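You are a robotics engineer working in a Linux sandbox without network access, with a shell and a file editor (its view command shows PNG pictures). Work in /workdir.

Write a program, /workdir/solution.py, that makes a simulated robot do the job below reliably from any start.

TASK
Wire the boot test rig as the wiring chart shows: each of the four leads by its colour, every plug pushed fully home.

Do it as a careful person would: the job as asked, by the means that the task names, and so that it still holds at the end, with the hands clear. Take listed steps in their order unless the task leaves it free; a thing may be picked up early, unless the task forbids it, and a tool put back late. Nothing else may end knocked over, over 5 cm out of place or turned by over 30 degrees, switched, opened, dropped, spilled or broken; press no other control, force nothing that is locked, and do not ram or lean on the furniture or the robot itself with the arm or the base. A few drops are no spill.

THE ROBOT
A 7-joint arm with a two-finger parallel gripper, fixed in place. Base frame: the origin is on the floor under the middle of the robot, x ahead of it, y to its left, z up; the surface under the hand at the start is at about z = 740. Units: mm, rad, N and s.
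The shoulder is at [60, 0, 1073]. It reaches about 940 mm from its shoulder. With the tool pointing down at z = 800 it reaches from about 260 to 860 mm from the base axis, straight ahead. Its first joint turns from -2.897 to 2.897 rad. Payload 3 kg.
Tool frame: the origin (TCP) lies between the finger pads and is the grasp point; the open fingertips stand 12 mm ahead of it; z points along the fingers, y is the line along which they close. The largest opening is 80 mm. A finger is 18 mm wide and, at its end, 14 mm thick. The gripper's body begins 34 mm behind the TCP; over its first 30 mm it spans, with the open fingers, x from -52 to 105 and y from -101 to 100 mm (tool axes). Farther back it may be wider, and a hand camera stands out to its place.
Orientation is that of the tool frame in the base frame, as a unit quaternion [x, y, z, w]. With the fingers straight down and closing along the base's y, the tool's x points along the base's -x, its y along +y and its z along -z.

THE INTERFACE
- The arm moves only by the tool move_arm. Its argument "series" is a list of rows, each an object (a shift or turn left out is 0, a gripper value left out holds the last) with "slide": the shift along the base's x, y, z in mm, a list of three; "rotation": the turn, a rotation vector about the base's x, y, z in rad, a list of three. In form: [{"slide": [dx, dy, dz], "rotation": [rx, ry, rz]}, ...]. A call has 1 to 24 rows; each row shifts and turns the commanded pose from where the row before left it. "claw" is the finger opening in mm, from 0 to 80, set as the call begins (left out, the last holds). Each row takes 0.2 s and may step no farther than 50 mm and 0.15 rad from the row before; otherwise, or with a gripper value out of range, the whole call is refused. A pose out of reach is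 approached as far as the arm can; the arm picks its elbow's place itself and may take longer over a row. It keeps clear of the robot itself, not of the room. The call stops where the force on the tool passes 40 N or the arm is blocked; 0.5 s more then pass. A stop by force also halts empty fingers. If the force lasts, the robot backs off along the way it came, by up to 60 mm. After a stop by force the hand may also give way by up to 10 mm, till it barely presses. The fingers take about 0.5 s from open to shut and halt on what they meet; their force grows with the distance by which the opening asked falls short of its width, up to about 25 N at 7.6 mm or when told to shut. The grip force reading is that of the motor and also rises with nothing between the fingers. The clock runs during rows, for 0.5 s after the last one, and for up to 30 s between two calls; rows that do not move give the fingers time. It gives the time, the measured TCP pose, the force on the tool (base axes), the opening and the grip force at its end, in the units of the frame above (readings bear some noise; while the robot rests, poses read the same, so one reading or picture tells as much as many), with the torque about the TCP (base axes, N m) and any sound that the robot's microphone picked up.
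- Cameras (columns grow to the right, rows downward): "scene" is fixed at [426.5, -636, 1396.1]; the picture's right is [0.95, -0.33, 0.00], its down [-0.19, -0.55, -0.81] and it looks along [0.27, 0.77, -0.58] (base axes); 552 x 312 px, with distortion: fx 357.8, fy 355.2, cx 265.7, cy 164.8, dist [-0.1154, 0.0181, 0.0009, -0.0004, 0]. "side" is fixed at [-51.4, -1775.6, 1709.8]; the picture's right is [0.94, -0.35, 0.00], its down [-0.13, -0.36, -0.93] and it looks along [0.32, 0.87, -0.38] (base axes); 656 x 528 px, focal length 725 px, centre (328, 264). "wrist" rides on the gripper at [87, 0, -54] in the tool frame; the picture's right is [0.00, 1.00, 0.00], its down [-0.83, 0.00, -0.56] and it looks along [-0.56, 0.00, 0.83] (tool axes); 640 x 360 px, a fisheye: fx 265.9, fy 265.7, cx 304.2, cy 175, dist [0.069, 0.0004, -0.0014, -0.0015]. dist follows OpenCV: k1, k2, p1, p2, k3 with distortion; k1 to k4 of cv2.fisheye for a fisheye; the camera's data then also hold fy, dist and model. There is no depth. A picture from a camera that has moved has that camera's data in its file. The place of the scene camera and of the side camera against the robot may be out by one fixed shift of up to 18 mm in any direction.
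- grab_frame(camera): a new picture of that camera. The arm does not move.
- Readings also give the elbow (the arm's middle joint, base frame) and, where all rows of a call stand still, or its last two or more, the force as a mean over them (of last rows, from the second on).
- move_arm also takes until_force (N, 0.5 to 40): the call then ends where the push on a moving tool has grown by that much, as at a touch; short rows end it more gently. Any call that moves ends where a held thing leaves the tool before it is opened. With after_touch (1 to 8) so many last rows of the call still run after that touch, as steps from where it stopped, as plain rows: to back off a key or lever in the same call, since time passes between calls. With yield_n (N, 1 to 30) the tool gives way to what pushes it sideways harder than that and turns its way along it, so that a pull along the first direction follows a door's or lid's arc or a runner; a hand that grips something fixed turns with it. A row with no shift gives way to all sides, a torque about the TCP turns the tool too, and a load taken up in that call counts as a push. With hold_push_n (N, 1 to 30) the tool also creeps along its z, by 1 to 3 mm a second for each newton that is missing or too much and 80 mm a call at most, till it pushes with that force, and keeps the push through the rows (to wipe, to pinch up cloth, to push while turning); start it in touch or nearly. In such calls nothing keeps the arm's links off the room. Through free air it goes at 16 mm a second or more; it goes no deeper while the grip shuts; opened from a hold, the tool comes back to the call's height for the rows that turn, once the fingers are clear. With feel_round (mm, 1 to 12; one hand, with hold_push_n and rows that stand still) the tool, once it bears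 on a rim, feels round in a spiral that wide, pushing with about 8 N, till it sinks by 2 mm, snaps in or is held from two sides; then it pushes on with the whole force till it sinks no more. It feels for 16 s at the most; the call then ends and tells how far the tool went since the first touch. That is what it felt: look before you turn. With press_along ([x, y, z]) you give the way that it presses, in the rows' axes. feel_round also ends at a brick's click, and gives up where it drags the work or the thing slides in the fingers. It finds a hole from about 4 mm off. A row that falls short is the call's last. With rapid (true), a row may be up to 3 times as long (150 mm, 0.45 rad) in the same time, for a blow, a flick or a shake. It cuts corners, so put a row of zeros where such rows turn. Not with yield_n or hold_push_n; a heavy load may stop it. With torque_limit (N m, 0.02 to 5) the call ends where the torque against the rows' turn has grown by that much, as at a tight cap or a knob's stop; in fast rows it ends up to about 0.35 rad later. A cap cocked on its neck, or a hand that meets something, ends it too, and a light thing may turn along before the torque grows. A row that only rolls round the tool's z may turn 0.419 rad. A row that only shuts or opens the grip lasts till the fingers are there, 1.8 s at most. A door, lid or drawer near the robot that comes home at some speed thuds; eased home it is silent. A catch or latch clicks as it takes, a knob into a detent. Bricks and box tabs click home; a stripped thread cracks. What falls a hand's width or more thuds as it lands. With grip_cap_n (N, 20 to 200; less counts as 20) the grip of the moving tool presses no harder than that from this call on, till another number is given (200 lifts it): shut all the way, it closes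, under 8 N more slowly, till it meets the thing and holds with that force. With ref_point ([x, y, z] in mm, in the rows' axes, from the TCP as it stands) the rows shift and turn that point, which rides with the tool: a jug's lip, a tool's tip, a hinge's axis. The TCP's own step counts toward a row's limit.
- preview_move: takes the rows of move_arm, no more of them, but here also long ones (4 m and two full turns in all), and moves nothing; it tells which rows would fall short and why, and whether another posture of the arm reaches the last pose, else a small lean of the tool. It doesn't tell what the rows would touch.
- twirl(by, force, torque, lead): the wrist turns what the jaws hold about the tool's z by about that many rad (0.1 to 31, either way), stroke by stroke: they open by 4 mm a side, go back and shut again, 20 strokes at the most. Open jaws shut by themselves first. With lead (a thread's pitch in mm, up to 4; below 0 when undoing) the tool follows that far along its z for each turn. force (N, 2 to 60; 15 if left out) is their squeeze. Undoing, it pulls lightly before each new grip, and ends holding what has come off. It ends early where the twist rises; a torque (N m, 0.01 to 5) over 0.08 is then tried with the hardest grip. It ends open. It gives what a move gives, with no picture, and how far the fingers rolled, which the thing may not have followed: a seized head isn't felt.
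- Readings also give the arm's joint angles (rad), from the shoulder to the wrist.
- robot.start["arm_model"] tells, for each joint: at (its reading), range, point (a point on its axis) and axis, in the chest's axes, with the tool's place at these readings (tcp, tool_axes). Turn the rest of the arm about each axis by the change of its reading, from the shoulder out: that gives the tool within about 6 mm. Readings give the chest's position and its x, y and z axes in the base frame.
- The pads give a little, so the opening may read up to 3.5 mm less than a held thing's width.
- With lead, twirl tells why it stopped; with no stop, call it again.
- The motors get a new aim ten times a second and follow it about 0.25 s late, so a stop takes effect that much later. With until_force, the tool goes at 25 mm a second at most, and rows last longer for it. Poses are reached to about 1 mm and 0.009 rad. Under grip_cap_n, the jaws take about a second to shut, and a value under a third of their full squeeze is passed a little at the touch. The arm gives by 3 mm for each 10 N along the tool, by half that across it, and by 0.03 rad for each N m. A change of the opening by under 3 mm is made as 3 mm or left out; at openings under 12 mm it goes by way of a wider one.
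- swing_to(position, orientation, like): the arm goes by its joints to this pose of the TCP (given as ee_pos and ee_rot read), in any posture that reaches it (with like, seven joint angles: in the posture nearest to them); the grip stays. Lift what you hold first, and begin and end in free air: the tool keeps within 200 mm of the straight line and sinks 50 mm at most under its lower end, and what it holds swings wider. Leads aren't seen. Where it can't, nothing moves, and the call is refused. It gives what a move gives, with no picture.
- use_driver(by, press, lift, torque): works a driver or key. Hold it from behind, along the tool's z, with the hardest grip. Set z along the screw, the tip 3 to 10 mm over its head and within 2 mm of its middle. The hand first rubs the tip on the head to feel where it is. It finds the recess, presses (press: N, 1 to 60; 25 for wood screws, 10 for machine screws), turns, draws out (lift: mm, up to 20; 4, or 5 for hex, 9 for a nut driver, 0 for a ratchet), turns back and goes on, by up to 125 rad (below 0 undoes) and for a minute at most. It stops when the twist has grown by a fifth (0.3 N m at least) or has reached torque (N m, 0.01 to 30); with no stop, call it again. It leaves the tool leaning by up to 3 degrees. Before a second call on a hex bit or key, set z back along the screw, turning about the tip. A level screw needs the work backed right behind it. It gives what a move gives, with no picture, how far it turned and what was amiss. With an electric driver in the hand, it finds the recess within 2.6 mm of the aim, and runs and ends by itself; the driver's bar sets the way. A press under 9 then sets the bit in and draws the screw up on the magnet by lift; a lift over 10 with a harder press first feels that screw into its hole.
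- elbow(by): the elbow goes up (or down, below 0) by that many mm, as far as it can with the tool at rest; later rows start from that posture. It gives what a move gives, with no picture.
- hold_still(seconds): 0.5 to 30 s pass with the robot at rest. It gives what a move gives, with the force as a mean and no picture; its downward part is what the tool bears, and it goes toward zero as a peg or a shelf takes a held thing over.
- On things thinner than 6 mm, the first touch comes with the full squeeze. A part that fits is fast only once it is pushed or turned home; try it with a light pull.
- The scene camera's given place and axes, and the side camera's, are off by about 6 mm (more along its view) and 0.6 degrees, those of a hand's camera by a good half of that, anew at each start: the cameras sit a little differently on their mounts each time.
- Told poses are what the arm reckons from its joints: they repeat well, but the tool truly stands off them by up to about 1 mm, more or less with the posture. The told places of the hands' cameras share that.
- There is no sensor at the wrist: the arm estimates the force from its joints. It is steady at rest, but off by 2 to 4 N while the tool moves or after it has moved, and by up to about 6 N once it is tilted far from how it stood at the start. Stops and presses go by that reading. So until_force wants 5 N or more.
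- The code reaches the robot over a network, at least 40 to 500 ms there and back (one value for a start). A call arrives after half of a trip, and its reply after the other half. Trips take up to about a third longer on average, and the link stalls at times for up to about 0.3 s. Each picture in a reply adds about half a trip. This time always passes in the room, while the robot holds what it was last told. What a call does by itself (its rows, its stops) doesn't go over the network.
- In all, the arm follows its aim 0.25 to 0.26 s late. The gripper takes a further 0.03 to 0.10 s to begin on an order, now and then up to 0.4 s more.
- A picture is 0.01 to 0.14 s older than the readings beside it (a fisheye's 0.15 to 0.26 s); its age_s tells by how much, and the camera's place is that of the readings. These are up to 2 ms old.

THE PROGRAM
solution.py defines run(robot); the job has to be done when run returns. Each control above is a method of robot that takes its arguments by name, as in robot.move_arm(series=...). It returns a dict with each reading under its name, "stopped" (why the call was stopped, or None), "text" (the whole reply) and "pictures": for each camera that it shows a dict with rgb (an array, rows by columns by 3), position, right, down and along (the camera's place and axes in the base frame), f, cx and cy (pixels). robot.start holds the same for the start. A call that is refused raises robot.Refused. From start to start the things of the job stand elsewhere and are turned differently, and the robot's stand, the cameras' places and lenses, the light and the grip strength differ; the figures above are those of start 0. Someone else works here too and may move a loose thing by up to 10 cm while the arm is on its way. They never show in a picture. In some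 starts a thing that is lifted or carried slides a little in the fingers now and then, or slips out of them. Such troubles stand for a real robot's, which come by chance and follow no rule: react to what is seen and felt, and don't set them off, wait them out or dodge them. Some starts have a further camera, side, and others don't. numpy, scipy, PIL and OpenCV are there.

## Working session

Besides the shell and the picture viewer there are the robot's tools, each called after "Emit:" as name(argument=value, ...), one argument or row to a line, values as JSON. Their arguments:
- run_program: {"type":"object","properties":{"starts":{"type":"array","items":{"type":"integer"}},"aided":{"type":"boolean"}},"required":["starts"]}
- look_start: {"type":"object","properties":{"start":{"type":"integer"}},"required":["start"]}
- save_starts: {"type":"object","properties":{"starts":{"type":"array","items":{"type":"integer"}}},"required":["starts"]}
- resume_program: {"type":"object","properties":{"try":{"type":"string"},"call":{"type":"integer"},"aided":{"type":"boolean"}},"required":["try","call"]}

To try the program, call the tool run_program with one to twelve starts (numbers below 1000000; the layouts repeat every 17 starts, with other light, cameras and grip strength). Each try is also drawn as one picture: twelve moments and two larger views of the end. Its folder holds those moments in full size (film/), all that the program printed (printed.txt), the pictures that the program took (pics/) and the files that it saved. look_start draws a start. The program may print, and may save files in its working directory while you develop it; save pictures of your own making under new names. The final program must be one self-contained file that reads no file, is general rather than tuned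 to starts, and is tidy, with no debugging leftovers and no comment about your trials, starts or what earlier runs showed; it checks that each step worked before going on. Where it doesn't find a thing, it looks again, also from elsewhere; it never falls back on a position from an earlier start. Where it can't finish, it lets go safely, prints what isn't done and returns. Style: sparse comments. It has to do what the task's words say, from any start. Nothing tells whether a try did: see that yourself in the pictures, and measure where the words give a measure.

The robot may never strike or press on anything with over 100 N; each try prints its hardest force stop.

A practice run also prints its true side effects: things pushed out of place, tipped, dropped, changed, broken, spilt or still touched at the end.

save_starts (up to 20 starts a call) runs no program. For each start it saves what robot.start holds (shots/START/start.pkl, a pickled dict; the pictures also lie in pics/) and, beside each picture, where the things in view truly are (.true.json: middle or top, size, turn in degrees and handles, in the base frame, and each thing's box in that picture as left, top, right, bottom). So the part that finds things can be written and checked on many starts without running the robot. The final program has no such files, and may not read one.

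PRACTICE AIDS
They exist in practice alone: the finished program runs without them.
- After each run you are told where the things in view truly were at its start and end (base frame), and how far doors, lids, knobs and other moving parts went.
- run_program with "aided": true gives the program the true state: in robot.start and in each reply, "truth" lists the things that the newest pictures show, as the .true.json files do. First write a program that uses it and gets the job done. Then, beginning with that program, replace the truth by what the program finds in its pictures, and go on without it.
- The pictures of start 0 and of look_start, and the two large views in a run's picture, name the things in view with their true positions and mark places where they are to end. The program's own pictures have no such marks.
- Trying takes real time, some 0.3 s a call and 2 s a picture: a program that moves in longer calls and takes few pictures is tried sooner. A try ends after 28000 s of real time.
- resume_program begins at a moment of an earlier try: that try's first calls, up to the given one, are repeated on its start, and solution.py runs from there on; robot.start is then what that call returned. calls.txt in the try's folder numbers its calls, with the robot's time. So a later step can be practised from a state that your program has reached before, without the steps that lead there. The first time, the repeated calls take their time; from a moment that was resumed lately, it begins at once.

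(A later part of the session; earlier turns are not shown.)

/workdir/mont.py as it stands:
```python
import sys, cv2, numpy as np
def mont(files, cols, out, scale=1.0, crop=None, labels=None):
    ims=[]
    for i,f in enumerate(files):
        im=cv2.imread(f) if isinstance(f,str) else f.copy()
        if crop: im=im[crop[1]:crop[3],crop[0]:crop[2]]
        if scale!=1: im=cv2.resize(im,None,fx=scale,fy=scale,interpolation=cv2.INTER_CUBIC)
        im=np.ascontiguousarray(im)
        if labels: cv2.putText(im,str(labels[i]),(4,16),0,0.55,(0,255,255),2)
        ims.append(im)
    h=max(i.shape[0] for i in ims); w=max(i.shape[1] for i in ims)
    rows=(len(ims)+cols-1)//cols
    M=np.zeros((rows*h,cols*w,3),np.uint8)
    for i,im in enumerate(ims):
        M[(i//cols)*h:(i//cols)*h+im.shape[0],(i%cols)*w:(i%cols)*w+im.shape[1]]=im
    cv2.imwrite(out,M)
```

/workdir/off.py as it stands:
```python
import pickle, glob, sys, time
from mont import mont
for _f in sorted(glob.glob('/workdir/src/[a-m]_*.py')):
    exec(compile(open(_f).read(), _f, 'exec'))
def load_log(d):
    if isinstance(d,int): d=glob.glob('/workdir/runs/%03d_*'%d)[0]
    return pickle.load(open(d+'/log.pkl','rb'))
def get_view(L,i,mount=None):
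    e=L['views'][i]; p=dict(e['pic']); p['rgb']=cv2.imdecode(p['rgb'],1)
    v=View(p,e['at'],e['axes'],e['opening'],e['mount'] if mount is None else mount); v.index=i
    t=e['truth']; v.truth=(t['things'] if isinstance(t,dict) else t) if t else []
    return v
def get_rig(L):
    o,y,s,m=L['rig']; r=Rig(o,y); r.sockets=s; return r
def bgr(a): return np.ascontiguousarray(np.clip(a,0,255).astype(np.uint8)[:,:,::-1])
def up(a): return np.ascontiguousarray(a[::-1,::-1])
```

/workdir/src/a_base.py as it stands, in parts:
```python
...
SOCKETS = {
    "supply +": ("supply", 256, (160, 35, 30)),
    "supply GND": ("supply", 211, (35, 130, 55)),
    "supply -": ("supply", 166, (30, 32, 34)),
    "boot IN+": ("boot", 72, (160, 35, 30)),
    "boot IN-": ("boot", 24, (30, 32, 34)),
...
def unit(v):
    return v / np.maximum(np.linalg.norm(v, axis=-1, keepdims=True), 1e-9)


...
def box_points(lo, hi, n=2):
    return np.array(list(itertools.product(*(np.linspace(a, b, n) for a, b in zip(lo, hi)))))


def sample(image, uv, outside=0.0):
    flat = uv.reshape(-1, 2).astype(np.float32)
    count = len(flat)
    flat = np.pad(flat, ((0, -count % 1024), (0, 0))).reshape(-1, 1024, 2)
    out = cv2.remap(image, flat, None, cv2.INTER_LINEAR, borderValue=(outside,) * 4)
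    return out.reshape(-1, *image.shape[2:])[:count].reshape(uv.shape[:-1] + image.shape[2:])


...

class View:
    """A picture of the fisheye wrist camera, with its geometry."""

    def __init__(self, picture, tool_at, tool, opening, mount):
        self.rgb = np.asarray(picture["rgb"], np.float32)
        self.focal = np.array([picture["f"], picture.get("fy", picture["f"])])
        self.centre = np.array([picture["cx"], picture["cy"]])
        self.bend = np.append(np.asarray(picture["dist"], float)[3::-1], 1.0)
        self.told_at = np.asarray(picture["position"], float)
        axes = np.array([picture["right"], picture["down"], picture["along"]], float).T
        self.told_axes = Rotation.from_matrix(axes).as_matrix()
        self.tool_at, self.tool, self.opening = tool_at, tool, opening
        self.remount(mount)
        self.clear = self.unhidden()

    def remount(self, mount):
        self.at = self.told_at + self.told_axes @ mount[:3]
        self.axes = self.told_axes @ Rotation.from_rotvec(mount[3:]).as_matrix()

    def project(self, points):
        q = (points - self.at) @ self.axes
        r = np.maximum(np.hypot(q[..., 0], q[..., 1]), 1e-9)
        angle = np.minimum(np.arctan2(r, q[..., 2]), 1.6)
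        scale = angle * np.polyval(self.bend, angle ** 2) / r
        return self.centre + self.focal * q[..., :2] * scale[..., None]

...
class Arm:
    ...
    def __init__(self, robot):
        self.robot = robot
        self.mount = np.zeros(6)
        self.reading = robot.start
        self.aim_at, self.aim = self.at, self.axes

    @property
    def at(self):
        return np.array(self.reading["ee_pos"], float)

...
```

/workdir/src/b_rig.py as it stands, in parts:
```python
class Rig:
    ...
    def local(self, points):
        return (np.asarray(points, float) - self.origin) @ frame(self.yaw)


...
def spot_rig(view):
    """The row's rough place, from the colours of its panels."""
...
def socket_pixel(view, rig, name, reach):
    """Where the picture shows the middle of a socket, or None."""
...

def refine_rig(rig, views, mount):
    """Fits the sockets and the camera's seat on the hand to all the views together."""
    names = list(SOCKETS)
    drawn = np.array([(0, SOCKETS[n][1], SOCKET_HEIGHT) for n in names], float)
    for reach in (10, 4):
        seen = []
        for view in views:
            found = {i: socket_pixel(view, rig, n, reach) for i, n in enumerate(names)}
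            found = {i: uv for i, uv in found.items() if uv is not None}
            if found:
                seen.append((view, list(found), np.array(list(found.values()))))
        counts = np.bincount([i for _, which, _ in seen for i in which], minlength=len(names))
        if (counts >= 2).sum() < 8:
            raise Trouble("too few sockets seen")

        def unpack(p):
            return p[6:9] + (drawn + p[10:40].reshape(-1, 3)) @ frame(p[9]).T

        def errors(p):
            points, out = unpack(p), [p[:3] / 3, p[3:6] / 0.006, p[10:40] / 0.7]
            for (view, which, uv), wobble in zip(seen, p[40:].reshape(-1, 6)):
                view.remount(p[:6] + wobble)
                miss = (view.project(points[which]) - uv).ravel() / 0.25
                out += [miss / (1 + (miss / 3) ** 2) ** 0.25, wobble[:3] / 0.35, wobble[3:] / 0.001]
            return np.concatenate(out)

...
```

View /workdir/v/a.png

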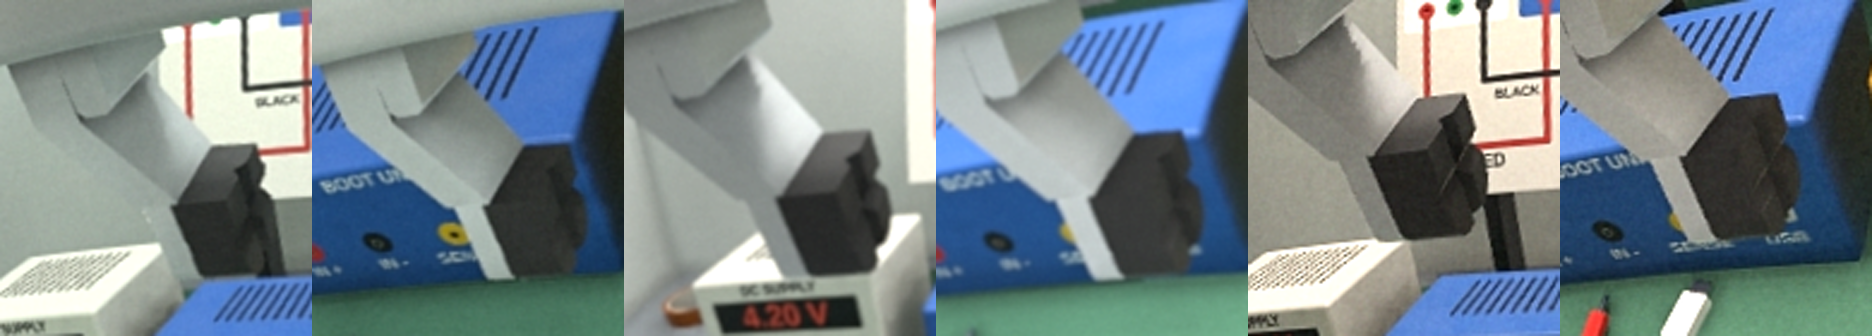

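Emit:
run_program(
  starts=[18,19,20,22,23,24,25],
  aided=true,
)

```text
start 18: the program ran to its end; ended at 40 s after 38 calls; force stops 0; side effects: none; picture: runs/009_start18/film.png
truly, at the start (base frame, mm): red lead middle [558.0, 347.0, 744.0]; red plug middle [668.0, 384.0, 747.0], turned -106.0 degrees; red plug middle [633.0, 259.0, 747.0], turned -106.0 degrees; black lead middle [524.0, 501.0, 744.0]; black plug middle [622.0, 547.0, 747.0], turned -96.0 degrees; black plug middle [611.0, 437.0, 747.0], turned -96.0 degrees; yellow lead middle [580.0, -28.0, 744.0]; yellow plug middle [661.0, 65.0, 747.0], turned -78.0 degrees; yellow plug middle [693.0, -81.0, 747.0], turned -78.0 degrees; white lead middle [504.0, 236.0, 744.0]; white plug middle [613.0, 327.0, 746.0], turned -95.0 degrees; white plug middle [597.0, 128.0, 746.0], turned -95.0 degrees
truly, at the end (base frame, mm): red lead middle [558.0, 347.0, 744.0]; red plug middle [668.0, 384.0, 747.0], turned -106.0 degrees; red plug middle [633.0, 259.0, 747.0], turned -106.0 degrees; black lead middle [524.0, 501.0, 744.0]; black plug middle [622.0, 547.0, 747.0], turned -96.0 degrees; black plug middle [611.0, 437.0, 747.0], turned -96.0 degrees; yellow lead middle [580.0, -28.0, 744.0]; yellow plug middle [661.0, 65.0, 747.0], turned -78.0 degrees; yellow plug middle [693.0, -81.0, 747.0], turned -78.0 degrees; white lead middle [504.0, 236.0, 744.0]; white plug middle [613.0, 327.0, 746.0], turned -95.0 degrees; white plug middle [597.0, 128.0, 746.0], turned -95.0 degrees; stock carton middle [943.0, -323.0, 785.0], turned 0.0 degrees; stock carton middle [945.0, -320.0, 755.0], turned -2.0 degrees

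start 19: the program ran to its end; ended at 42 s after 38 calls; force stops 0; side effects: none; picture: runs/009_start19/film.png
truly, at the start (base frame, mm): red lead middle [516.0, 309.0, 744.0]; red plug middle [582.0, 405.0, 747.0], turned -69.0 degrees; red plug middle [629.0, 283.0, 747.0], turned -69.0 degrees; black lead middle [544.0, 498.0, 744.0]; black plug middle [600.0, 591.0, 747.0], turned -61.0 degrees; black plug middle [652.0, 495.0, 747.0], turned -61.0 degrees; yellow lead middle [605.0, -95.0, 744.0]; yellow plug middle [685.0, 0.0, 747.0], turned -77.0 degrees; yellow plug middle [718.0, -146.0, 747.0], turned -77.0 degrees; white lead middle [485.0, 229.0, 744.0]; white plug middle [588.0, 328.0, 746.0], turned -91.0 degrees; white plug middle [586.0, 128.0, 746.0], turned -91.0 degrees
truly, at the end (base frame, mm): red lead middle [516.0, 309.0, 744.0]; red plug middle [582.0, 405.0, 747.0], turned -69.0 degrees; red plug middle [629.0, 283.0, 747.0], turned -69.0 degrees; black lead middle [544.0, 498.0, 744.0]; black plug middle [600.0, 591.0, 747.0], turned -61.0 degrees; black plug middle [652.0, 495.0, 747.0], turned -61.0 degrees; yellow lead middle [605.0, -95.0, 744.0]; yellow plug middle [685.0, 0.0, 747.0], turned -77.0 degrees; yellow plug middle [718.0, -146.0, 747.0], turned -77.0 degrees; white lead middle [485.0, 229.0, 744.0]; white plug middle [588.0, 328.0, 746.0], turned -91.0 degrees; white plug middle [586.0, 128.0, 746.0], turned -91.0 degrees; stock carton middle [943.0, -323.0, 785.0], turned 0.0 degrees; stock carton middle [945.0, -320.0, 755.0], turned -2.0 degrees

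start 20: the program ran to its end; ended at 42 s after 38 calls; force stops 0; side effects: none; picture: runs/009_start20/film.png
truly, at the start (base frame, mm): red lead middle [560.0, 259.0, 746.0]; red plug middle [644.0, 337.0, 747.0], turned -81.0 degrees; red plug middle [667.0, 205.0, 747.0], turned -88.0 degrees; black lead middle [599.0, 508.0, 744.0]; black plug middle [681.0, 579.0, 746.0], turned -80.0 degrees; black plug middle [701.0, 470.0, 747.0], turned -80.0 degrees; yellow lead middle [576.0, -190.0, 744.0]; yellow plug middle [672.0, -112.0, 747.0], turned -88.0 degrees; yellow plug middle [677.0, -262.0, 747.0], turned -88.0 degrees; white lead middle [501.0, 228.0, 743.0]; white plug middle [625.0, 296.0, 746.0], turned -106.0 degrees; white plug middle [572.0, 103.0, 746.0], turned -105.0 degrees
truly, at the end (base frame, mm): red lead middle [560.0, 259.0, 746.0]; red plug middle [644.0, 337.0, 747.0], turned -81.0 degrees; red plug middle [667.0, 205.0, 747.0], turned -88.0 degrees; black lead middle [599.0, 508.0, 744.0]; black plug middle [681.0, 579.0, 746.0], turned -80.0 degrees; black plug middle [701.0, 470.0, 747.0], turned -80.0 degrees; yellow lead middle [576.0, -190.0, 744.0]; yellow plug middle [672.0, -112.0, 747.0], turned -88.0 degrees; yellow plug middle [677.0, -262.0, 747.0], turned -88.0 degrees; white lead middle [501.0, 228.0, 743.0]; white plug middle [625.0, 296.0, 746.0], turned -106.0 degrees; white plug middle [572.0, 103.0, 746.0], turned -105.0 degrees; stock carton middle [943.0, -373.0, 785.0], turned 0.0 degrees; stock carton middle [945.0, -370.0, 755.0], turned -2.0 degrees

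start 22: the program ran to its end; ended at 50 s after 38 calls; force stops 0; side effects: none; picture: runs/009_start22/film.png
truly, at the start (base frame, mm): red lead middle [558.0, 274.0, 744.0]; red plug middle [641.0, 355.0, 747.0], turned -80.0 degrees; red plug middle [664.0, 227.0, 747.0], turned -80.0 degrees; black lead middle [600.0, 478.0, 744.0]; black plug middle [680.0, 552.0, 747.0], turned -78.0 degrees; black plug middle [703.0, 445.0, 747.0], turned -78.0 degrees; yellow lead middle [462.0, -46.0, 744.0]; yellow plug middle [561.0, 32.0, 748.0], turned -86.0 degrees; yellow plug middle [562.0, -118.0, 747.0], turned -88.0 degrees; white lead middle [543.0, 34.0, 744.0]; white plug middle [607.0, 162.0, 746.0], turned -71.0 degrees; white plug middle [672.0, -28.0, 746.0], turned -71.0 degrees
truly, at the end (base frame, mm): red lead middle [558.0, 274.0, 744.0]; red plug middle [641.0, 355.0, 747.0], turned -80.0 degrees; red plug middle [664.0, 227.0, 747.0], turned -80.0 degrees; black lead middle [600.0, 478.0, 744.0]; black plug middle [680.0, 552.0, 747.0], turned -78.0 degrees; black plug middle [703.0, 445.0, 747.0], turned -78.0 degrees; yellow lead middle [462.0, -46.0, 744.0]; yellow plug middle [561.0, 32.0, 748.0], turned -86.0 degrees; yellow plug middle [562.0, -118.0, 747.0], turned -88.0 degrees; white lead middle [543.0, 34.0, 744.0]; white plug middle [607.0, 162.0, 746.0], turned -71.0 degrees; white plug middle [672.0, -28.0, 746.0], turned -71.0 degrees

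start 23: the program ran to its end; ended at 51 s after 38 calls; force stops 0; side effects: none; picture: runs/009_start23/film.png
truly, at the start (base frame, mm): red lead middle [584.0, 140.0, 744.0]; red plug middle [691.0, 184.0, 747.0], turned -102.0 degrees; red plug middle [664.0, 57.0, 747.0], turned -102.0 degrees; black lead middle [688.0, 466.0, 744.0]; black plug middle [797.0, 473.0, 747.0], turned -116.0 degrees; black plug middle [748.0, 375.0, 747.0], turned -116.0 degrees; yellow lead middle [621.0, -238.0, 744.0]; yellow plug middle [723.0, -168.0, 747.0], turned -93.0 degrees; yellow plug middle [716.0, -318.0, 747.0], turned -93.0 degrees; white lead middle [545.0, 13.0, 744.0]; white plug middle [594.0, 148.0, 747.0], turned -63.0 degrees; white plug middle [679.0, -31.0, 746.0], turned -64.0 degrees
truly, at the end (base frame, mm): red lead middle [584.0, 140.0, 744.0]; red plug middle [691.0, 184.0, 747.0], turned -102.0 degrees; red plug middle [664.0, 57.0, 747.0], turned -102.0 degrees; black lead middle [688.0, 466.0, 744.0]; black plug middle [797.0, 473.0, 747.0], turned -116.0 degrees; black plug middle [748.0, 375.0, 747.0], turned -116.0 degrees; yellow lead middle [621.0, -238.0, 744.0]; yellow plug middle [723.0, -168.0, 747.0], turned -93.0 degrees; yellow plug middle [716.0, -318.0, 747.0], turned -93.0 degrees; white lead middle [545.0, 13.0, 744.0]; white plug middle [594.0, 148.0, 747.0], turned -63.0 degrees; white plug middle [679.0, -31.0, 746.0], turned -64.0 degrees; stock carton middle [993.0, -423.0, 785.0], turned 0.0 degrees; stock carton middle [995.0, -420.0, 755.0], turned -2.0 degrees

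start 24: the program ran to its end; ended at 42 s after 38 calls; force stops 0; side effects: none; picture: runs/009_start24/film.png
truly, at the start (base frame, mm): red lead middle [572.0, 326.0, 745.0]; red plug middle [673.0, 383.0, 747.0], turned -93.0 degrees; red plug middle [663.0, 254.0, 747.0], turned -95.0 degrees; black lead middle [505.0, 529.0, 744.0]; black plug middle [611.0, 555.0, 747.0], turned -107.0 degrees; black plug middle [579.0, 449.0, 747.0], turned -107.0 degrees; yellow lead middle [582.0, -2.0, 744.0]; yellow plug middle [706.0, -2.0, 747.0], turned -127.0 degrees; yellow plug middle [615.0, -121.0, 747.0], turned -127.0 degrees; white lead middle [580.0, 210.0, 744.0]; white plug middle [672.0, 320.0, 746.0], turned -84.0 degrees; white plug middle [692.0, 121.0, 746.0], turned -84.0 degrees
truly, at the end (base frame, mm): red lead middle [572.0, 326.0, 745.0]; red plug middle [673.0, 383.0, 747.0], turned -93.0 degrees; red plug middle [663.0, 254.0, 747.0], turned -95.0 degrees; black lead middle [505.0, 529.0, 744.0]; black plug middle [611.0, 555.0, 747.0], turned -107.0 degrees; black plug middle [579.0, 449.0, 747.0], turned -107.0 degrees; yellow lead middle [582.0, -2.0, 744.0]; yellow plug middle [706.0, -2.0, 747.0], turned -127.0 degrees; yellow plug middle [615.0, -121.0, 747.0], turned -127.0 degrees; white lead middle [580.0, 210.0, 744.0]; white plug middle [672.0, 320.0, 746.0], turned -84.0 degrees; white plug middle [692.0, 121.0, 746.0], turned -84.0 degrees; stock carton middle [943.0, -323.0, 785.0], turned 0.0 degrees; stock carton middle [945.0, -320.0, 755.0], turned -2.0 degrees

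start 25: the program ran to its end; ended at 38 s after 38 calls; force stops 0; side effects: none; picture: runs/009_start25/film.png
truly, at the start (base frame, mm): red lead middle [544.0, 269.0, 746.0]; red plug middle [656.0, 301.0, 747.0], turned -108.0 degrees; red plug middle [614.0, 172.0, 748.0], turned -111.0 degrees; black lead middle [562.0, 414.0, 744.0]; black plug middle [658.0, 463.0, 747.0], turned -93.0 degrees; black plug middle [652.0, 353.0, 747.0], turned -93.0 degrees; yellow lead middle [545.0, 7.0, 746.0]; yellow plug middle [623.0, 102.0, 747.0], turned -77.0 degrees; yellow plug middle [660.0, -45.0, 747.0], turned -78.0 degrees; white lead middle [563.0, 109.0, 744.0]; white plug middle [635.0, 232.0, 746.0], turned -78.0 degrees; white plug middle [687.0, 37.0, 746.0], turned -75.0 degrees
truly, at the end (base frame, mm): red lead middle [544.0, 269.0, 746.0]; red plug middle [656.0, 301.0, 747.0], turned -108.0 degrees; red plug middle [614.0, 172.0, 748.0], turned -111.0 degrees; black lead middle [562.0, 414.0, 744.0]; black plug middle [658.0, 463.0, 747.0], turned -93.0 degrees; black plug middle [652.0, 353.0, 747.0], turned -93.0 degrees; yellow lead middle [545.0, 7.0, 746.0]; yellow plug middle [623.0, 102.0, 747.0], turned -77.0 degrees; yellow plug middle [660.0, -45.0, 747.0], turned -78.0 degrees; white lead middle [563.0, 109.0, 744.0]; white plug middle [635.0, 232.0, 746.0], turned -78.0 degrees; white plug middle [687.0, 37.0, 746.0], turned -75.0 degrees; stock carton middle [943.0, -323.0, 785.0], turned 0.0 degrees; stock carton middle [945.0, -320.0, 755.0], turned -2.0 degrees
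```

Emit:
run_program(
  starts=[26,27,28,30,31,32,33],
  aided=true,
)

```text
start 26: the program ran to its end; ended at 46 s after 38 calls; force stops 0; side effects: none; picture: runs/010_start26/film.png
truly, at the start (base frame, mm): red lead middle [592.0, 199.0, 745.0]; red plug middle [670.0, 285.0, 747.0], turned -76.0 degrees; red plug middle [701.0, 159.0, 747.0], turned -76.0 degrees; black lead middle [554.0, 491.0, 744.0]; black plug middle [634.0, 565.0, 747.0], turned -77.0 degrees; black plug middle [658.0, 457.0, 747.0], turned -77.0 degrees; yellow lead middle [668.0, -203.0, 744.0]; yellow plug middle [706.0, -85.0, 747.0], turned -55.0 degrees; yellow plug middle [792.0, -208.0, 747.0], turned -55.0 degrees; white lead middle [528.0, 132.0, 744.0]; white plug middle [626.0, 235.0, 746.0], turned -88.0 degrees; white plug middle [633.0, 35.0, 746.0], turned -88.0 degrees
truly, at the end (base frame, mm): red lead middle [592.0, 199.0, 745.0]; red plug middle [670.0, 285.0, 747.0], turned -76.0 degrees; red plug middle [701.0, 159.0, 747.0], turned -76.0 degrees; black lead middle [554.0, 491.0, 744.0]; black plug middle [634.0, 565.0, 747.0], turned -77.0 degrees; black plug middle [658.0, 457.0, 747.0], turned -77.0 degrees; yellow lead middle [668.0, -203.0, 744.0]; yellow plug middle [706.0, -85.0, 747.0], turned -55.0 degrees; yellow plug middle [792.0, -208.0, 747.0], turned -55.0 degrees; white lead middle [528.0, 132.0, 744.0]; white plug middle [626.0, 235.0, 746.0], turned -88.0 degrees; white plug middle [633.0, 35.0, 746.0], turned -88.0 degrees; stock carton middle [943.0, -323.0, 785.0], turned 0.0 degrees; stock carton middle [945.0, -320.0, 755.0], turned -2.0 degrees

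start 27: the program ran to its end; ended at 49 s after 38 calls; force stops 0; side effects: none; picture: runs/010_start27/film.png
truly, at the start (base frame, mm): red lead middle [561.0, 261.0, 744.0]; red plug middle [666.0, 291.0, 747.0], turned -110.0 degrees; red plug middle [641.0, 176.0, 747.0], turned -104.0 degrees; black lead middle [626.0, 261.0, 746.0]; black plug middle [683.0, 352.0, 748.0], turned -63.0 degrees; black plug middle [737.0, 252.0, 747.0], turned -67.0 degrees; yellow lead middle [539.0, -196.0, 743.0]; yellow plug middle [630.0, -111.0, 747.0], turned -84.0 degrees; yellow plug middle [645.0, -261.0, 747.0], turned -84.0 degrees; white lead middle [599.0, 56.0, 744.0]; white plug middle [728.0, 118.0, 746.0], turned -109.0 degrees; white plug middle [663.0, -72.0, 746.0], turned -109.0 degrees
truly, at the end (base frame, mm): red lead middle [561.0, 261.0, 744.0]; red plug middle [666.0, 291.0, 747.0], turned -110.0 degrees; red plug middle [641.0, 176.0, 747.0], turned -104.0 degrees; black lead middle [626.0, 261.0, 746.0]; black plug middle [683.0, 352.0, 748.0], turned -63.0 degrees; yellow lead middle [539.0, -196.0, 743.0]; yellow plug middle [630.0, -111.0, 747.0], turned -84.0 degrees; yellow plug middle [645.0, -261.0, 747.0], turned -84.0 degrees; white lead middle [599.0, 56.0, 744.0]; white plug middle [728.0, 118.0, 746.0], turned -109.0 degrees; white plug middle [663.0, -72.0, 746.0], turned -109.0 degrees; stock carton middle [993.0, -423.0, 785.0], turned 0.0 degrees; stock carton middle [995.0, -420.0, 755.0], turned -2.0 degrees

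start 28: the program ran to its end; ended at 57 s after 38 calls; force stops 0; side effects: none; picture: runs/010_start28/film.png
truly, at the start (base frame, mm): red lead middle [509.0, 209.0, 745.0]; red plug middle [600.0, 281.0, 747.0], turned -86.0 degrees; red plug middle [610.0, 152.0, 748.0], turned -86.0 degrees; black lead middle [512.0, 496.0, 744.0]; black plug middle [621.0, 503.0, 747.0], turned -117.0 degrees; black plug middle [571.0, 405.0, 747.0], turned -117.0 degrees; yellow lead middle [550.0, -142.0, 744.0]; yellow plug middle [663.0, -92.0, 747.0], turned -103.0 degrees; yellow plug middle [628.0, -238.0, 747.0], turned -103.0 degrees; white lead middle [553.0, 129.0, 744.0]; white plug middle [684.0, 186.0, 746.0], turned -111.0 degrees; white plug middle [612.0, -1.0, 746.0], turned -111.0 degrees
truly, at the end (base frame, mm): red lead middle [509.0, 209.0, 745.0]; red plug middle [600.0, 281.0, 747.0], turned -86.0 degrees; red plug middle [610.0, 152.0, 748.0], turned -86.0 degrees; black lead middle [512.0, 496.0, 744.0]; black plug middle [621.0, 503.0, 747.0], turned -117.0 degrees; black plug middle [571.0, 405.0, 747.0], turned -117.0 degrees; yellow lead middle [550.0, -142.0, 744.0]; yellow plug middle [663.0, -92.0, 747.0], turned -103.0 degrees; yellow plug middle [628.0, -238.0, 747.0], turned -103.0 degrees; white lead middle [553.0, 129.0, 744.0]; white plug middle [684.0, 186.0, 746.0], turned -111.0 degrees; white plug middle [612.0, -1.0, 746.0], turned -111.0 degrees; stock carton middle [943.0, -373.0, 785.0], turned 0.0 degrees; stock carton middle [945.0, -370.0, 755.0], turned -2.0 degrees

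start 30: the program ran to its end; ended at 46 s after 38 calls; force stops 0; side effects: none; picture: runs/010_start30/film.png
truly, at the start (base frame, mm): red lead middle [639.0, 185.0, 744.0]; red plug middle [734.0, 252.0, 747.0], turned -88.0 degrees; red plug middle [737.0, 122.0, 747.0], turned -88.0 degrees; black lead middle [519.0, 321.0, 743.0]; black plug middle [602.0, 391.0, 747.0], turned -80.0 degrees; black plug middle [621.0, 283.0, 747.0], turned -80.0 degrees; yellow lead middle [586.0, -175.0, 744.0]; yellow plug middle [675.0, -87.0, 747.0], turned -82.0 degrees; yellow plug middle [694.0, -236.0, 747.0], turned -82.0 degrees; white lead middle [540.0, 136.0, 744.0]; white plug middle [644.0, 238.0, 747.0], turned -87.0 degrees; white plug middle [639.0, 33.0, 746.0], turned -91.0 degrees
truly, at the end (base frame, mm): red lead middle [639.0, 185.0, 744.0]; red plug middle [734.0, 252.0, 747.0], turned -88.0 degrees; red plug middle [737.0, 122.0, 747.0], turned -88.0 degrees; black lead middle [519.0, 321.0, 743.0]; black plug middle [602.0, 391.0, 747.0], turned -80.0 degrees; black plug middle [621.0, 283.0, 747.0], turned -80.0 degrees; yellow lead middle [586.0, -175.0, 744.0]; yellow plug middle [675.0, -87.0, 747.0], turned -82.0 degrees; yellow plug middle [694.0, -236.0, 747.0], turned -82.0 degrees; white lead middle [540.0, 136.0, 744.0]; white plug middle [644.0, 238.0, 747.0], turned -87.0 degrees; white plug middle [639.0, 33.0, 746.0], turned -91.0 degrees; stock carton middle [993.0, -423.0, 785.0], turned 0.0 degrees; stock carton middle [995.0, -420.0, 755.0], turned -2.0 degrees

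start 31: the program ran to its end; ended at 46 s after 38 calls; force stops 0; side effects: none; picture: runs/010_start31/film.png
truly, at the start (base frame, mm): red lead middle [588.0, 240.0, 744.0]; red plug middle [685.0, 304.0, 747.0], turned -91.0 degrees; red plug middle [684.0, 174.0, 747.0], turned -91.0 degrees; black lead middle [537.0, 376.0, 744.0]; black plug middle [608.0, 459.0, 747.0], turned -71.0 degrees; black plug middle [643.0, 354.0, 747.0], turned -71.0 degrees; yellow lead middle [501.0, -109.0, 743.0]; yellow plug middle [625.0, -104.0, 747.0], turned -125.0 degrees; yellow plug middle [538.0, -227.0, 747.0], turned -125.0 degrees; white lead middle [521.0, 178.0, 744.0]; white plug middle [647.0, 244.0, 747.0], turned -106.0 degrees; white plug middle [590.0, 53.0, 746.0], turned -107.0 degrees
truly, at the end (base frame, mm): red lead middle [588.0, 240.0, 744.0]; red plug middle [685.0, 304.0, 747.0], turned -91.0 degrees; red plug middle [684.0, 174.0, 747.0], turned -91.0 degrees; black lead middle [537.0, 376.0, 744.0]; black plug middle [608.0, 459.0, 747.0], turned -71.0 degrees; black plug middle [643.0, 354.0, 747.0], turned -71.0 degrees; yellow lead middle [501.0, -109.0, 743.0]; yellow plug middle [625.0, -104.0, 747.0], turned -125.0 degrees; yellow plug middle [538.0, -227.0, 747.0], turned -125.0 degrees; white lead middle [521.0, 178.0, 744.0]; white plug middle [647.0, 244.0, 747.0], turned -106.0 degrees; white plug middle [590.0, 53.0, 746.0], turned -107.0 degrees; stock carton middle [943.0, -423.0, 785.0], turned 0.0 degrees; stock carton middle [945.0, -420.0, 755.0], turned -2.0 degrees

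start 32: the program ran to its end; ended at 59 s after 38 calls; force stops 0; side effects: none; picture: runs/010_start32/film.png
truly, at the start (base frame, mm): red lead middle [591.0, 230.0, 744.0]; red plug middle [686.0, 296.0, 747.0], turned -89.0 degrees; red plug middle [688.0, 166.0, 747.0], turned -89.0 degrees; black lead middle [552.0, 462.0, 744.0]; black plug middle [619.0, 548.0, 747.0], turned -68.0 degrees; black plug middle [659.0, 446.0, 747.0], turned -68.0 degrees; yellow lead middle [625.0, -180.0, 744.0]; yellow plug middle [665.0, -63.0, 747.0], turned -56.0 degrees; yellow plug middle [749.0, -187.0, 747.0], turned -56.0 degrees; white lead middle [511.0, 259.0, 743.0]; white plug middle [620.0, 350.0, 746.0], turned -94.0 degrees; white plug middle [604.0, 151.0, 746.0], turned -94.0 degrees
truly, at the end (base frame, mm): red lead middle [591.0, 230.0, 744.0]; red plug middle [686.0, 296.0, 747.0], turned -89.0 degrees; red plug middle [688.0, 166.0, 747.0], turned -89.0 degrees; black lead middle [552.0, 462.0, 744.0]; black plug middle [619.0, 548.0, 747.0], turned -68.0 degrees; black plug middle [659.0, 446.0, 747.0], turned -68.0 degrees; yellow lead middle [625.0, -180.0, 744.0]; yellow plug middle [665.0, -63.0, 747.0], turned -56.0 degrees; yellow plug middle [749.0, -187.0, 747.0], turned -56.0 degrees; white lead middle [511.0, 259.0, 743.0]; white plug middle [620.0, 350.0, 746.0], turned -94.0 degrees; white plug middle [604.0, 151.0, 746.0], turned -94.0 degrees; stock carton middle [943.0, -323.0, 785.0], turned 0.0 degrees; stock carton middle [945.0, -320.0, 755.0], turned -2.0 degrees

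start 33: the program ran to its end; ended at 41 s after 38 calls; force stops 0; side effects: none; picture: runs/010_start33/film.png
truly, at the start (base frame, mm): red lead middle [520.0, 308.0, 745.0]; red plug middle [595.0, 395.0, 747.0], turned -75.0 degrees; red plug middle [631.0, 270.0, 747.0], turned -74.0 degrees; black lead middle [533.0, 467.0, 744.0]; black plug middle [584.0, 563.0, 747.0], turned -59.0 degrees; black plug middle [642.0, 469.0, 747.0], turned -59.0 degrees; yellow lead middle [562.0, -21.0, 744.0]; yellow plug middle [666.0, 47.0, 747.0], turned -94.0 degrees; yellow plug middle [656.0, -103.0, 747.0], turned -94.0 degrees; white lead middle [522.0, 236.0, 744.0]; white plug middle [625.0, 340.0, 746.0], turned -84.0 degrees; white plug middle [628.0, 141.0, 746.0], turned -90.0 degrees
truly, at the end (base frame, mm): red lead middle [520.0, 308.0, 745.0]; red plug middle [595.0, 395.0, 747.0], turned -75.0 degrees; red plug middle [631.0, 270.0, 747.0], turned -74.0 degrees; black lead middle [533.0, 467.0, 744.0]; black plug middle [584.0, 563.0, 747.0], turned -59.0 degrees; black plug middle [642.0, 469.0, 747.0], turned -59.0 degrees; yellow lead middle [562.0, -21.0, 744.0]; yellow plug middle [666.0, 47.0, 747.0], turned -94.0 degrees; yellow plug middle [656.0, -103.0, 747.0], turned -94.0 degrees; white lead middle [522.0, 236.0, 744.0]; white plug middle [625.0, 340.0, 746.0], turned -84.0 degrees; white plug middle [628.0, 141.0, 746.0], turned -90.0 degrees; stock carton middle [943.0, -323.0, 785.0], turned 0.0 degrees; stock carton middle [945.0, -320.0, 755.0], turned -2.0 degrees
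```

```bash
cd /workdir; python3 - <<'E'
s=open('src/b_rig.py').read()
s=s.replace('''def refine_rig(rig, views, mount):
''','''def pad_corner(view, side):
    """The corner where a dark pad meets its light finger, as a point in space."""
    corner = (PAD_CORNER + [0, view.opening / 2, 0]) * [1, side, 1]
    return view.tool_at + view.tool @ corner


def pad_pixel(view, image, side):
    corner = pad_corner(view, side)
    middle = view.project(corner)
    light, dark = [], []
    for way in (-view.tool[:, 0], view.tool[:, 2]):
        edge = view.project(corner + np.linspace(1.5, 13, 14)[:, None] * way)
        normal = unit(edge[-1] - edge[0])[::-1] * [1, -1]
        normal *= np.sign(normal[0]) * side
        light.append(edge + 1.3 * normal)
        dark.append(edge - 1.3 * normal)
    best = np.zeros(2)
    for reach, step in ((30, 1), (1, 0.1)):
        shifts = best + box_points((-reach, -reach), (reach, reach), int(2 * reach / step) + 1)
        bright, dim = (sample(image, np.array(p) + shifts[:, None, None]) for p in (light, dark))
        best = shifts[np.sqrt(np.maximum(bright - dim, 0)).mean(-1).prod(-1).argmax()]
    return middle + best


def refine_rig(rig, views, mount):
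''')
s=s.replace('''    for reach in (10, 4):
''','''    image = cv2.GaussianBlur(np.mean([view.rgb.mean(-1) for view in views], axis=0), (0, 0), 0.7)
    pads = np.array([pad_pixel(views[0], image, side) for side in (1, -1)])
    corners = np.array([pad_corner(views[0], side) for side in (1, -1)])
    for reach in (10, 4):
''')
s=s.replace('''            points, out = unpack(p), [p[:3] / 3, p[3:6] / 0.006, p[10:40] / 0.7]
''','''            points, out = unpack(p), [p[:3] / [2.5, 2.5, 5], p[3:6] / 0.006, p[10:40] / 0.4]
            views[0].remount(p[:6])
            miss = (views[0].project(corners) - pads).ravel() / PADW
            out.append(miss / (1 + (miss / 3) ** 2) ** 0.25)
''')
s="PAD_CORNER = np.array([9.0, 10.0, -6.0])\nPADW=.6\n\n\n"+s
open('src/b_rig.py','w').write(s)
s=open('src/a_base.py').read()
s=s.replace('''    def __init__(self, picture, tool_at, tool, opening, mount):''','''    def __init__(self, picture, tool_at, tool, opening, mount):''')
open('src/a_base.py','w').write(s)
E
cat > t6.py <<'E'
from off import *
import off
OFFS={0:(780,155),1:(730,255),2:(730,255),3:(730,205),4:(730,255),5:(730,205),6:(780,155),7:(730,255),8:(730,255),9:(730,255),10:(780,155),11:(730,205),12:(730,255),13:(780,155),14:(730,155),15:(730,255),16:(730,255)}
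if __name__=='__main__':
  rows=[]
  for d in sorted(glob.glob('runs/00[89]_*')+glob.glob('runs/010_*')):
    s=int(d.split('start')[1]); L=load_log(d); n0=len(L['views'])
    V=[get_view(L,i,np.zeros(6)) for i in range(7)]
    rig,m=spot_rig(V[0])
    # told camera place in the tool frame
    ct=(V[1].told_at-V[1].tool_at)@V[1].tool
    off.PADW=1e3
    r,mt=refine_rig(rig,V[1:],np.zeros(6))
    v=V[1]; image = cv2.GaussianBlur(np.mean([view.rgb.mean(-1) for view in V[1:]], axis=0), (0, 0), 0.7)
    pads=np.array([pad_pixel(v,image,sd) for sd in (1,-1)])
    f=least_squares(lambda c:(v.project(np.array([v.tool_at+v.tool@((c[:3]+[0,v.opening/2,0])*[1,sd,1]+[0,c[3],0]) for sd in (1,-1)]))-pads).ravel().tolist()+[(c[1]-10)*100],[9,10,-6,0]).x
    off.PADW=.6
    r2,mt2=refine_rig(rig,V[1:],np.zeros(6))
    e=r.origin-[*OFFS[s%17],742]; e2=r2.origin-[*OFFS[s%17],742]
    rows.append(np.r_[e,f,e2,mt2[:3]])
    print(s,round(float(m),2),ct.round(1),v.opening,e.round(1),f.round(1),'|',e2.round(1),mt2[:3].round(1),np.degrees(r2.yaw).round(2))
  rows=np.array(rows); print(rows.mean(0).round(2)); print(rows.std(0).round(2))
E
python3 t6.py
```

```text
0 0.26 [ 86.9   1.6 -54.6] 80.1 [-0.9  1.2  2. ] [ 8.3 10.  -5.1  2. ] | [-1.5 -0.6  2.5] [1.  2.4 4.7] -0.13
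12 0.3 [ 85.2   0.2 -53.6] 80.0 [1.4 1.  0.4] [ 6.2 10.  -4.5  1.1] | [-0.4  0.2  0.9] [-2.2 -3.   6.2] -0.08
4 0.24 [ 87.   -0.6 -54.3] 80.1 [-0.5 -0.7  0.4] [ 8.3 10.  -4.7  0.1] | [-1.1 -0.7  1.4] [ 0.4  0.9 -5.1] -0.03
18 0.25 [ 85.4   0.6 -53.4] 80.1 [1.1 1.1 0.6] [ 6.6 10.  -3.9  1.1] | [-0.3  0.4  1.6] [-0.1 -1.9 -7.7] -0.04
19 0.3 [ 86.2   1.4 -54.3] 80.2 [-0.2  1.8  1. ] [ 6.7 10.  -4.6  2.5] | [-1.3 -0.   1.3] [-2.2  1.9 -8.8] -0.11
20 0.27 [ 85.7   0.7 -53.7] 80.0 [0.8 0.8 0.9] [ 6.6 10.  -4.6  1.3] | [-0.6 -0.2  1.3] [ 1.1 -2.6 -2.2] -0.12
22 0.29 [ 86.3   1.9 -53.7] 80.0 [-0.4  1.4 -0.6] [ 7.7 10.  -3.2  2.4] | [-1.4 -0.5  1.3] [-1.8  3.3 -1.5] -0.11
23 0.24 [ 85.1  -1.  -53.9] 80.0 [ 2.2 -1.2  1.7] [ 6.2 10.  -4.8 -0.9] | [ 0.6 -0.5  1.9] [ 1.6 -3.7 -6.7] -0.09
24 0.29 [ 85.1  -0.3 -53.4] 79.9 [ 1.4 -0.7 -0.3] [ 6.5 10.  -3.8 -0.1] | [-0.4 -0.6  0.8] [ 1.  -2.  -0.9] -0.08
25 0.26 [ 86.5  -1.2 -54.1] 80.1 [ 0.8 -1.1 -0.5] [ 7.6 10.  -3.7 -0.5] | [-0.5 -0.7  1.2] [ 1.   2.9 -0.8] -0.07
26 0.26 [ 86.4   0.9 -54.4] 79.9 [-0.5  1.1  0.1] [ 8.  10.  -4.8  0.9] | [-1.4  0.3  1. ] [ 0.3 -0.6  1.1] -0.05
27 0.25 [ 85.4  -2.2 -53.6] 79.9 [ 1.5 -1.3  0.8] [ 6.2 10.  -4.6 -1.3] | [-0.3 -0.3  1.2] [ 2.5 -0.2  1.9] -0.03
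28 0.24 [ 87.6   0.9 -54.8] 80.0 [ 0.  -0.3  0.5] [ 8.7 10.  -4.5  2.1] | [-0.4 -2.2  1.7] [ 1.7  0.1 -6.2] -0.22
30 0.25 [ 87.2   0.5 -54.6] 80.0 [-0.1  0.3  0.6] [ 7.9 10.  -4.7  0.9] | [-0.9 -0.5  1.4] [-1.3 -1.4 -7.2] -0.1
31 0.24 [ 87.4   1.5 -54.1] 79.9 [-1.   1.1  0.7] [ 8.5 10.  -4.9  1.7] | [-1.5 -0.4  1.5] [-1.6  0.4 -2. ] -0.05
32 0.26 [ 85.5   0.5 -54. ] 80.1 [0.5 1.8 0.5] [ 6.8 10.  -4.8  1.3] | [-1.   0.7  0.9] [ 0.6 -1.5  2.8] -0.06
33 0.29 [ 87.3   1.  -55.2] 80.0 [-1.3  0.3 -0.2] [ 8.6 10.  -4.8  0.9] | [-1.7 -0.6  0.6] [ 0.7  4.3 -5.1] -0.11
[ 0.28  0.39  0.5   7.37 10.   -4.47  0.92 -0.83 -0.37  1.32  0.17 -0.03
 -2.21]
[0.99 1.04 0.67 0.91 0.   0.49 1.09 0.59 0.61 0.44 1.41 2.29 4.39]
```

```bash
cd /workdir; cat > t7.py <<'E'
from off import *
np.set_printoptions(suppress=True,linewidth=200)
for d in ['runs/010_start27','runs/008_start0']:
    L=load_log(d)
    for i in [0,1,2,3,4,5,6,7,10,14]:
        v=get_view(L,i,np.zeros(6))
        Rc=v.tool.T@v.told_axes
        print(i,(v.told_at-v.tool_at-v.tool@[86.6,0,-54]).round(2),np.degrees(Rotation.from_matrix(Rc@np.array([[0,1,0],[-.8265,0,-.563],[-.563,0,.8265]])).as_rotvec()).round(2))
E
python3 t7.py
```

```text
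0 [ 1.22 -1.18  0.61] [-0.02 -0.12  0.06]
1 [ 1.9  -1.71  0.05] [-0.1   0.03  0.05]
2 [ 0.7 -1.3  0.4] [-0.05  0.05  0.02]
3 [ 1.39 -1.19  0.29] [-0.04  0.08 -0.05]
4 [ 1.31 -1.4   0.56] [-0.03 -0.    0.05]
5 [ 1.12 -1.47  0.42] [ 0.01  0.1  -0.08]
6 [ 1.1  -1.28  0.58] [-0.01  0.04  0.05]
7 [ 1.28 -1.16  0.3 ] [-0.05  0.07  0.07]
10 [ 1.06 -1.84  0.76] [-0.1   0.15  0.1 ]
14 [ 1.16 -1.2   0.73] [ 0.07  0.11 -0.07]
0 [-1.03  1.01  0.5 ] [-0.01  0.14 -0.01]
1 [-0.95  1.39  0.5 ] [0.07 0.06 0.05]
2 [-1.32  1.25  0.05] [ 0.04  0.05 -0.05]
3 [-1.23  1.11  0.56] [-0.   0.1  0. ]
4 [-0.95  0.93  0.14] [-0.06 -0.   -0.06]
5 [-1.11  1.06  0.33] [ 0.13  0.01 -0.01]
6 [-0.96  1.05  0.22] [-0.02  0.08 -0.05]
7 [-1.34  1.47  0.76] [0.16 0.03 0.08]
10 [-0.58  1.15  0.41] [-0.03 -0.01  0.02]
14 [-1.39  1.    0.52] [0.06 0.16 0.02]
```

```bash
cd /workdir; python3 - <<'E'
s=open('src/a_base.py').read()
s=s.replace('''        self.told_at = np.asarray(picture["position"], float)
        axes = np.array([picture["right"], picture["down"], picture["along"]], float).T
        self.told_axes = Rotation.from_matrix(axes).as_matrix()
''','''        self.told_axes = camera_axes(picture)
''')
s=s.replace("self.at = self.told_at + self.told_axes @ mount[:3]","self.at = self.tool_at + self.told_axes @ mount[:3]")
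s=s.replace('''class View:
''','''def camera_axes(picture):
    return Rotation.from_matrix(np.array([picture["right"], picture["down"], picture["along"]]).T).as_matrix()


class View:
''')
s=s.replace('''        self.mount = np.zeros(6)
        self.reading = robot.start
        self.aim_at, self.aim = self.at, self.axes
''','''        self.reading = robot.start
        self.aim_at, self.aim = self.at, self.axes
        # The camera's offset from the TCP and its turn, in its own told axes.
        picture = robot.grab_frame(camera="wrist")["pictures"]["wrist"]
        self.mount = np.append((picture["position"] - self.at) @ camera_axes(picture), np.zeros(3))
''')
open('src/a_base.py','w').write(s)
s=open('src/b_rig.py').read()
s=s.replace("[p[:3] / [2.5, 2.5, 5], p[3:6] / 0.006, p[10:40] / 0.4]","[(p[:6] - told) / [3, 3, 6, 0.006, 0.006, 0.006], p[10:40] / 0.4]")
s=s.replace("    names = list(SOCKETS)\n    drawn","    names, told = list(SOCKETS), mount\n    drawn")
s=s.replace("[9.0, 10.0, -6.0]","[7.5, 10.0, -4.6]")
open('src/b_rig.py','w').write(s)
s=open('t6.py').read()
s=s.replace("    V=[get_view(L,i,np.zeros(6)) for i in range(7)]","    e=L['views'][0]; m0=np.append((e['pic']['position']-e['at'])@camera_axes(e['pic']),np.zeros(3))\n    V=[get_view(L,i,m0) for i in range(7)]")
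s=s.replace("ct=(V[1].told_at-V[1].tool_at)@V[1].tool","ct=m0[:3]").replace("refine_rig(rig,V[1:],np.zeros(6))","refine_rig(rig,V[1:],m0)")
s=s.replace("    rows.append","    L['rig']=(r2.origin,r2.yaw,r2.sockets,mt2)\n    for e_ in L['views']: e_['mount']=mt2\n    pickle.dump(L,open(d+'/log.pkl','wb'))\n    so=np.array([r2.local(p) for p in r2.sockets.values()])-[(0,v[1],42) for v in SOCKETS.values()]; SO.append(so)\n    rows.append").replace("  rows=[]","  rows=[];SO=[]")
s+="  print(np.mean(SO,0).round(2).T)\n"
open('t6.py','w').write(s)
E
python3 t6.py | tail -12
```

```text
19 0.3 [  0.8 -41.4 -94.3] 80.2 [ 0.6  0.  -0. ] [ 7.1 10.  -3.5  0.6] | [ 0.2 -0.5  0.8] [  -1.4  -38.9 -101.3] -0.07
20 0.27 [  0.9 -40.7 -92.7] 80.0 [ 0.6 -0.1 -0.2] [ 7.1 10.  -3.8  0.8] | [ 0.2 -0.8  0.4] [  1.4 -43.2 -93.8] -0.15
22 0.29 [  1.1 -40.5 -95.1] 80.0 [ 0.6  0.3 -0.9] [ 7.6 10.  -3.   0.7] | [ 0.4 -0.3  0.5] [ -0.8 -37.5 -93.4] -0.04
23 0.24 [  0.1 -39.9 -92.4] 80.0 [ 0.9 -0.5  0.8] [ 7.4 10.  -4.2  0.3] | [ 0.8 -0.8  1.1] [  0.8 -43.8 -98.3] -0.11
24 0.29 [  0.  -40.1 -92.3] 79.9 [ 0.3 -0.9 -0.8] [ 7.6 10.  -4.   0.3] | [ 0.3 -1.2 -0.2] [  0.6 -42.2 -92.2] -0.09
25 0.26 [ -0.8 -40.8 -93.3] 80.1 [ 0.4 -0.  -0.9] [ 7.7 10.  -3.3  0.5] | [ 0.3 -0.5  0.3] [ -0.1 -37.9 -92.8] -0.09
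26 0.26 [  1.  -41.1 -93.6] 79.9 [ 0.1  0.6 -0.2] [ 7.7 10.  -4.   0.5] | [0.1 0.2 0.3] [  1.2 -41.2 -90.8] 0.0
27 0.25 [ -1.3 -39.7 -92.9] 79.9 [-0.2 -0.4 -0.9] [ 8.  10.  -3.9  0.2] | [ 0.  -0.6 -0.2] [  0.7 -40.7 -89.7] -0.07
28 0.24 [  0.3 -41.8 -94.3] 80.0 [ 1.3 -0.8  0.6] [ 7.5 10.  -4.   1.2] | [ 1.3 -1.9  1.1] [  2.6 -41.4 -99.1] -0.19
30 0.25 [  0.3 -41.9 -93.8] 80.0 [0.6 0.4 0.6] [ 7.3 10.  -4.3  0.8] | [ 0.5 -0.3  0.8] [ -0.9 -42.7 -99.8] -0.06
31 0.24 [  1.  -41.7 -94.5] 79.9 [ 0.1  0.3 -0.1] [ 7.7 10.  -4.1  0.7] | [ 0.2 -0.3  0.3] [ -0.3 -41.  -94.3] -0.05
32 0.26 [  1.2 -40.5 -92.7] 80.1 [ 0.3  0.6 -0.1] [ 7.4 10.  -4.3  0.6] | [0.2 0.1 0.1] [  0.9 -41.7 -88.7] -0.04Traceback (most recent call last):
  File "/workdir/t6.py", line 19, in <module>
    r2,mt2=refine_rig(rig,V[1:],m0)
           ~~~~~~~~~~^^^^^^^^^^^^^^
  File "/workdir/src/b_rig.py", line 132, in refine_rig
    raise Trouble("too few sockets seen")
off.Trouble: too few sockets seen
```

```bash
cd /workdir; python3 - <<'E'
s=open('src/b_rig.py').read()
s=s.replace("[7.5, 10.0, -4.6]","[7.5, 10.0, -3.9]")
s=s.replace("* [1, side, 1]\n    return view.tool_at","* [1, side, 1] + [0, 0.5, 0]\n    return view.tool_at")
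s=s.replace("        if (counts >= 2).sum() < 8:","        if DEBUG: print(counts)\n        if (counts >= 2).sum() < 8:")
s="DEBUG=0\n"+s
open('src/b_rig.py','w').write(s)
E
cat > t7.py <<'E'
from off import *
import off; off.DEBUG=1
for d in sorted(glob.glob('runs/00[89]_*')+glob.glob('runs/010_*'))[-5:]:
    L=load_log(d);e=L['views'][0]; m0=np.append((e['pic']['position']-e['at'])@camera_axes(e['pic']),np.zeros(3))
    V=[get_view(L,i,m0) for i in range(7)]
    rig,m=spot_rig(V[0]); print(d,rig.origin,rig.yaw)
    try: r,mt=refine_rig(rig,V[1:],m0); print(r.origin)
    except Trouble: pass
ims=[]
for v in V[1:]:
    im=bgr(v.rgb*(0.6+0.4*v.clear[...,None]))
    for n in SOCKETS:
        uv=socket_pixel(v,rig,n,10)
        cv2.circle(im,tuple(int(a) for a in v.project(rig.sockets[n])),2,(255,0,255),-1)
        if uv is not None: cv2.circle(im,tuple(int(a) for a in uv),6,(0,255,255),1)
    ims.append(up(im)[:200])
mont(ims,2,'v/a.png')
E
python3 t7.py
```

```text
runs/010_start28 [735. 202. 742.] -0.005
[2 4 4 3 5 4 4 4 4 2]
[2 4 4 3 5 4 4 4 4 2]
[731.43908729 203.40389577 742.39629681]
runs/010_start30 [779.  156.7 742. ] 0.005
[2 4 4 3 5 4 4 4 4 2]
[2 4 4 3 5 4 4 4 4 2]
[780.71013854 155.11497318 742.04423537]
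runs/010_start31 [730. 158. 742.] -0.005
[2 4 4 3 5 4 4 4 4 2]
[2 4 4 3 5 4 4 4 4 2]
[730.24964845 155.1430874  741.76388727]
runs/010_start32 [732. 258. 742.] 0.005
[2 4 4 3 5 4 4 4 4 2]
[2 4 4 3 4 4 4 4 4 2]
[730.23795658 255.48203918 741.72028349]
runs/010_start33 [719.  248.7 742. ] 0.0
[2 3 3 2 3 2 2 3 2 2]
[2 3 4 3 5 4 4 4 4 2]
[730.17540304 255.10288746 741.26236177]
```

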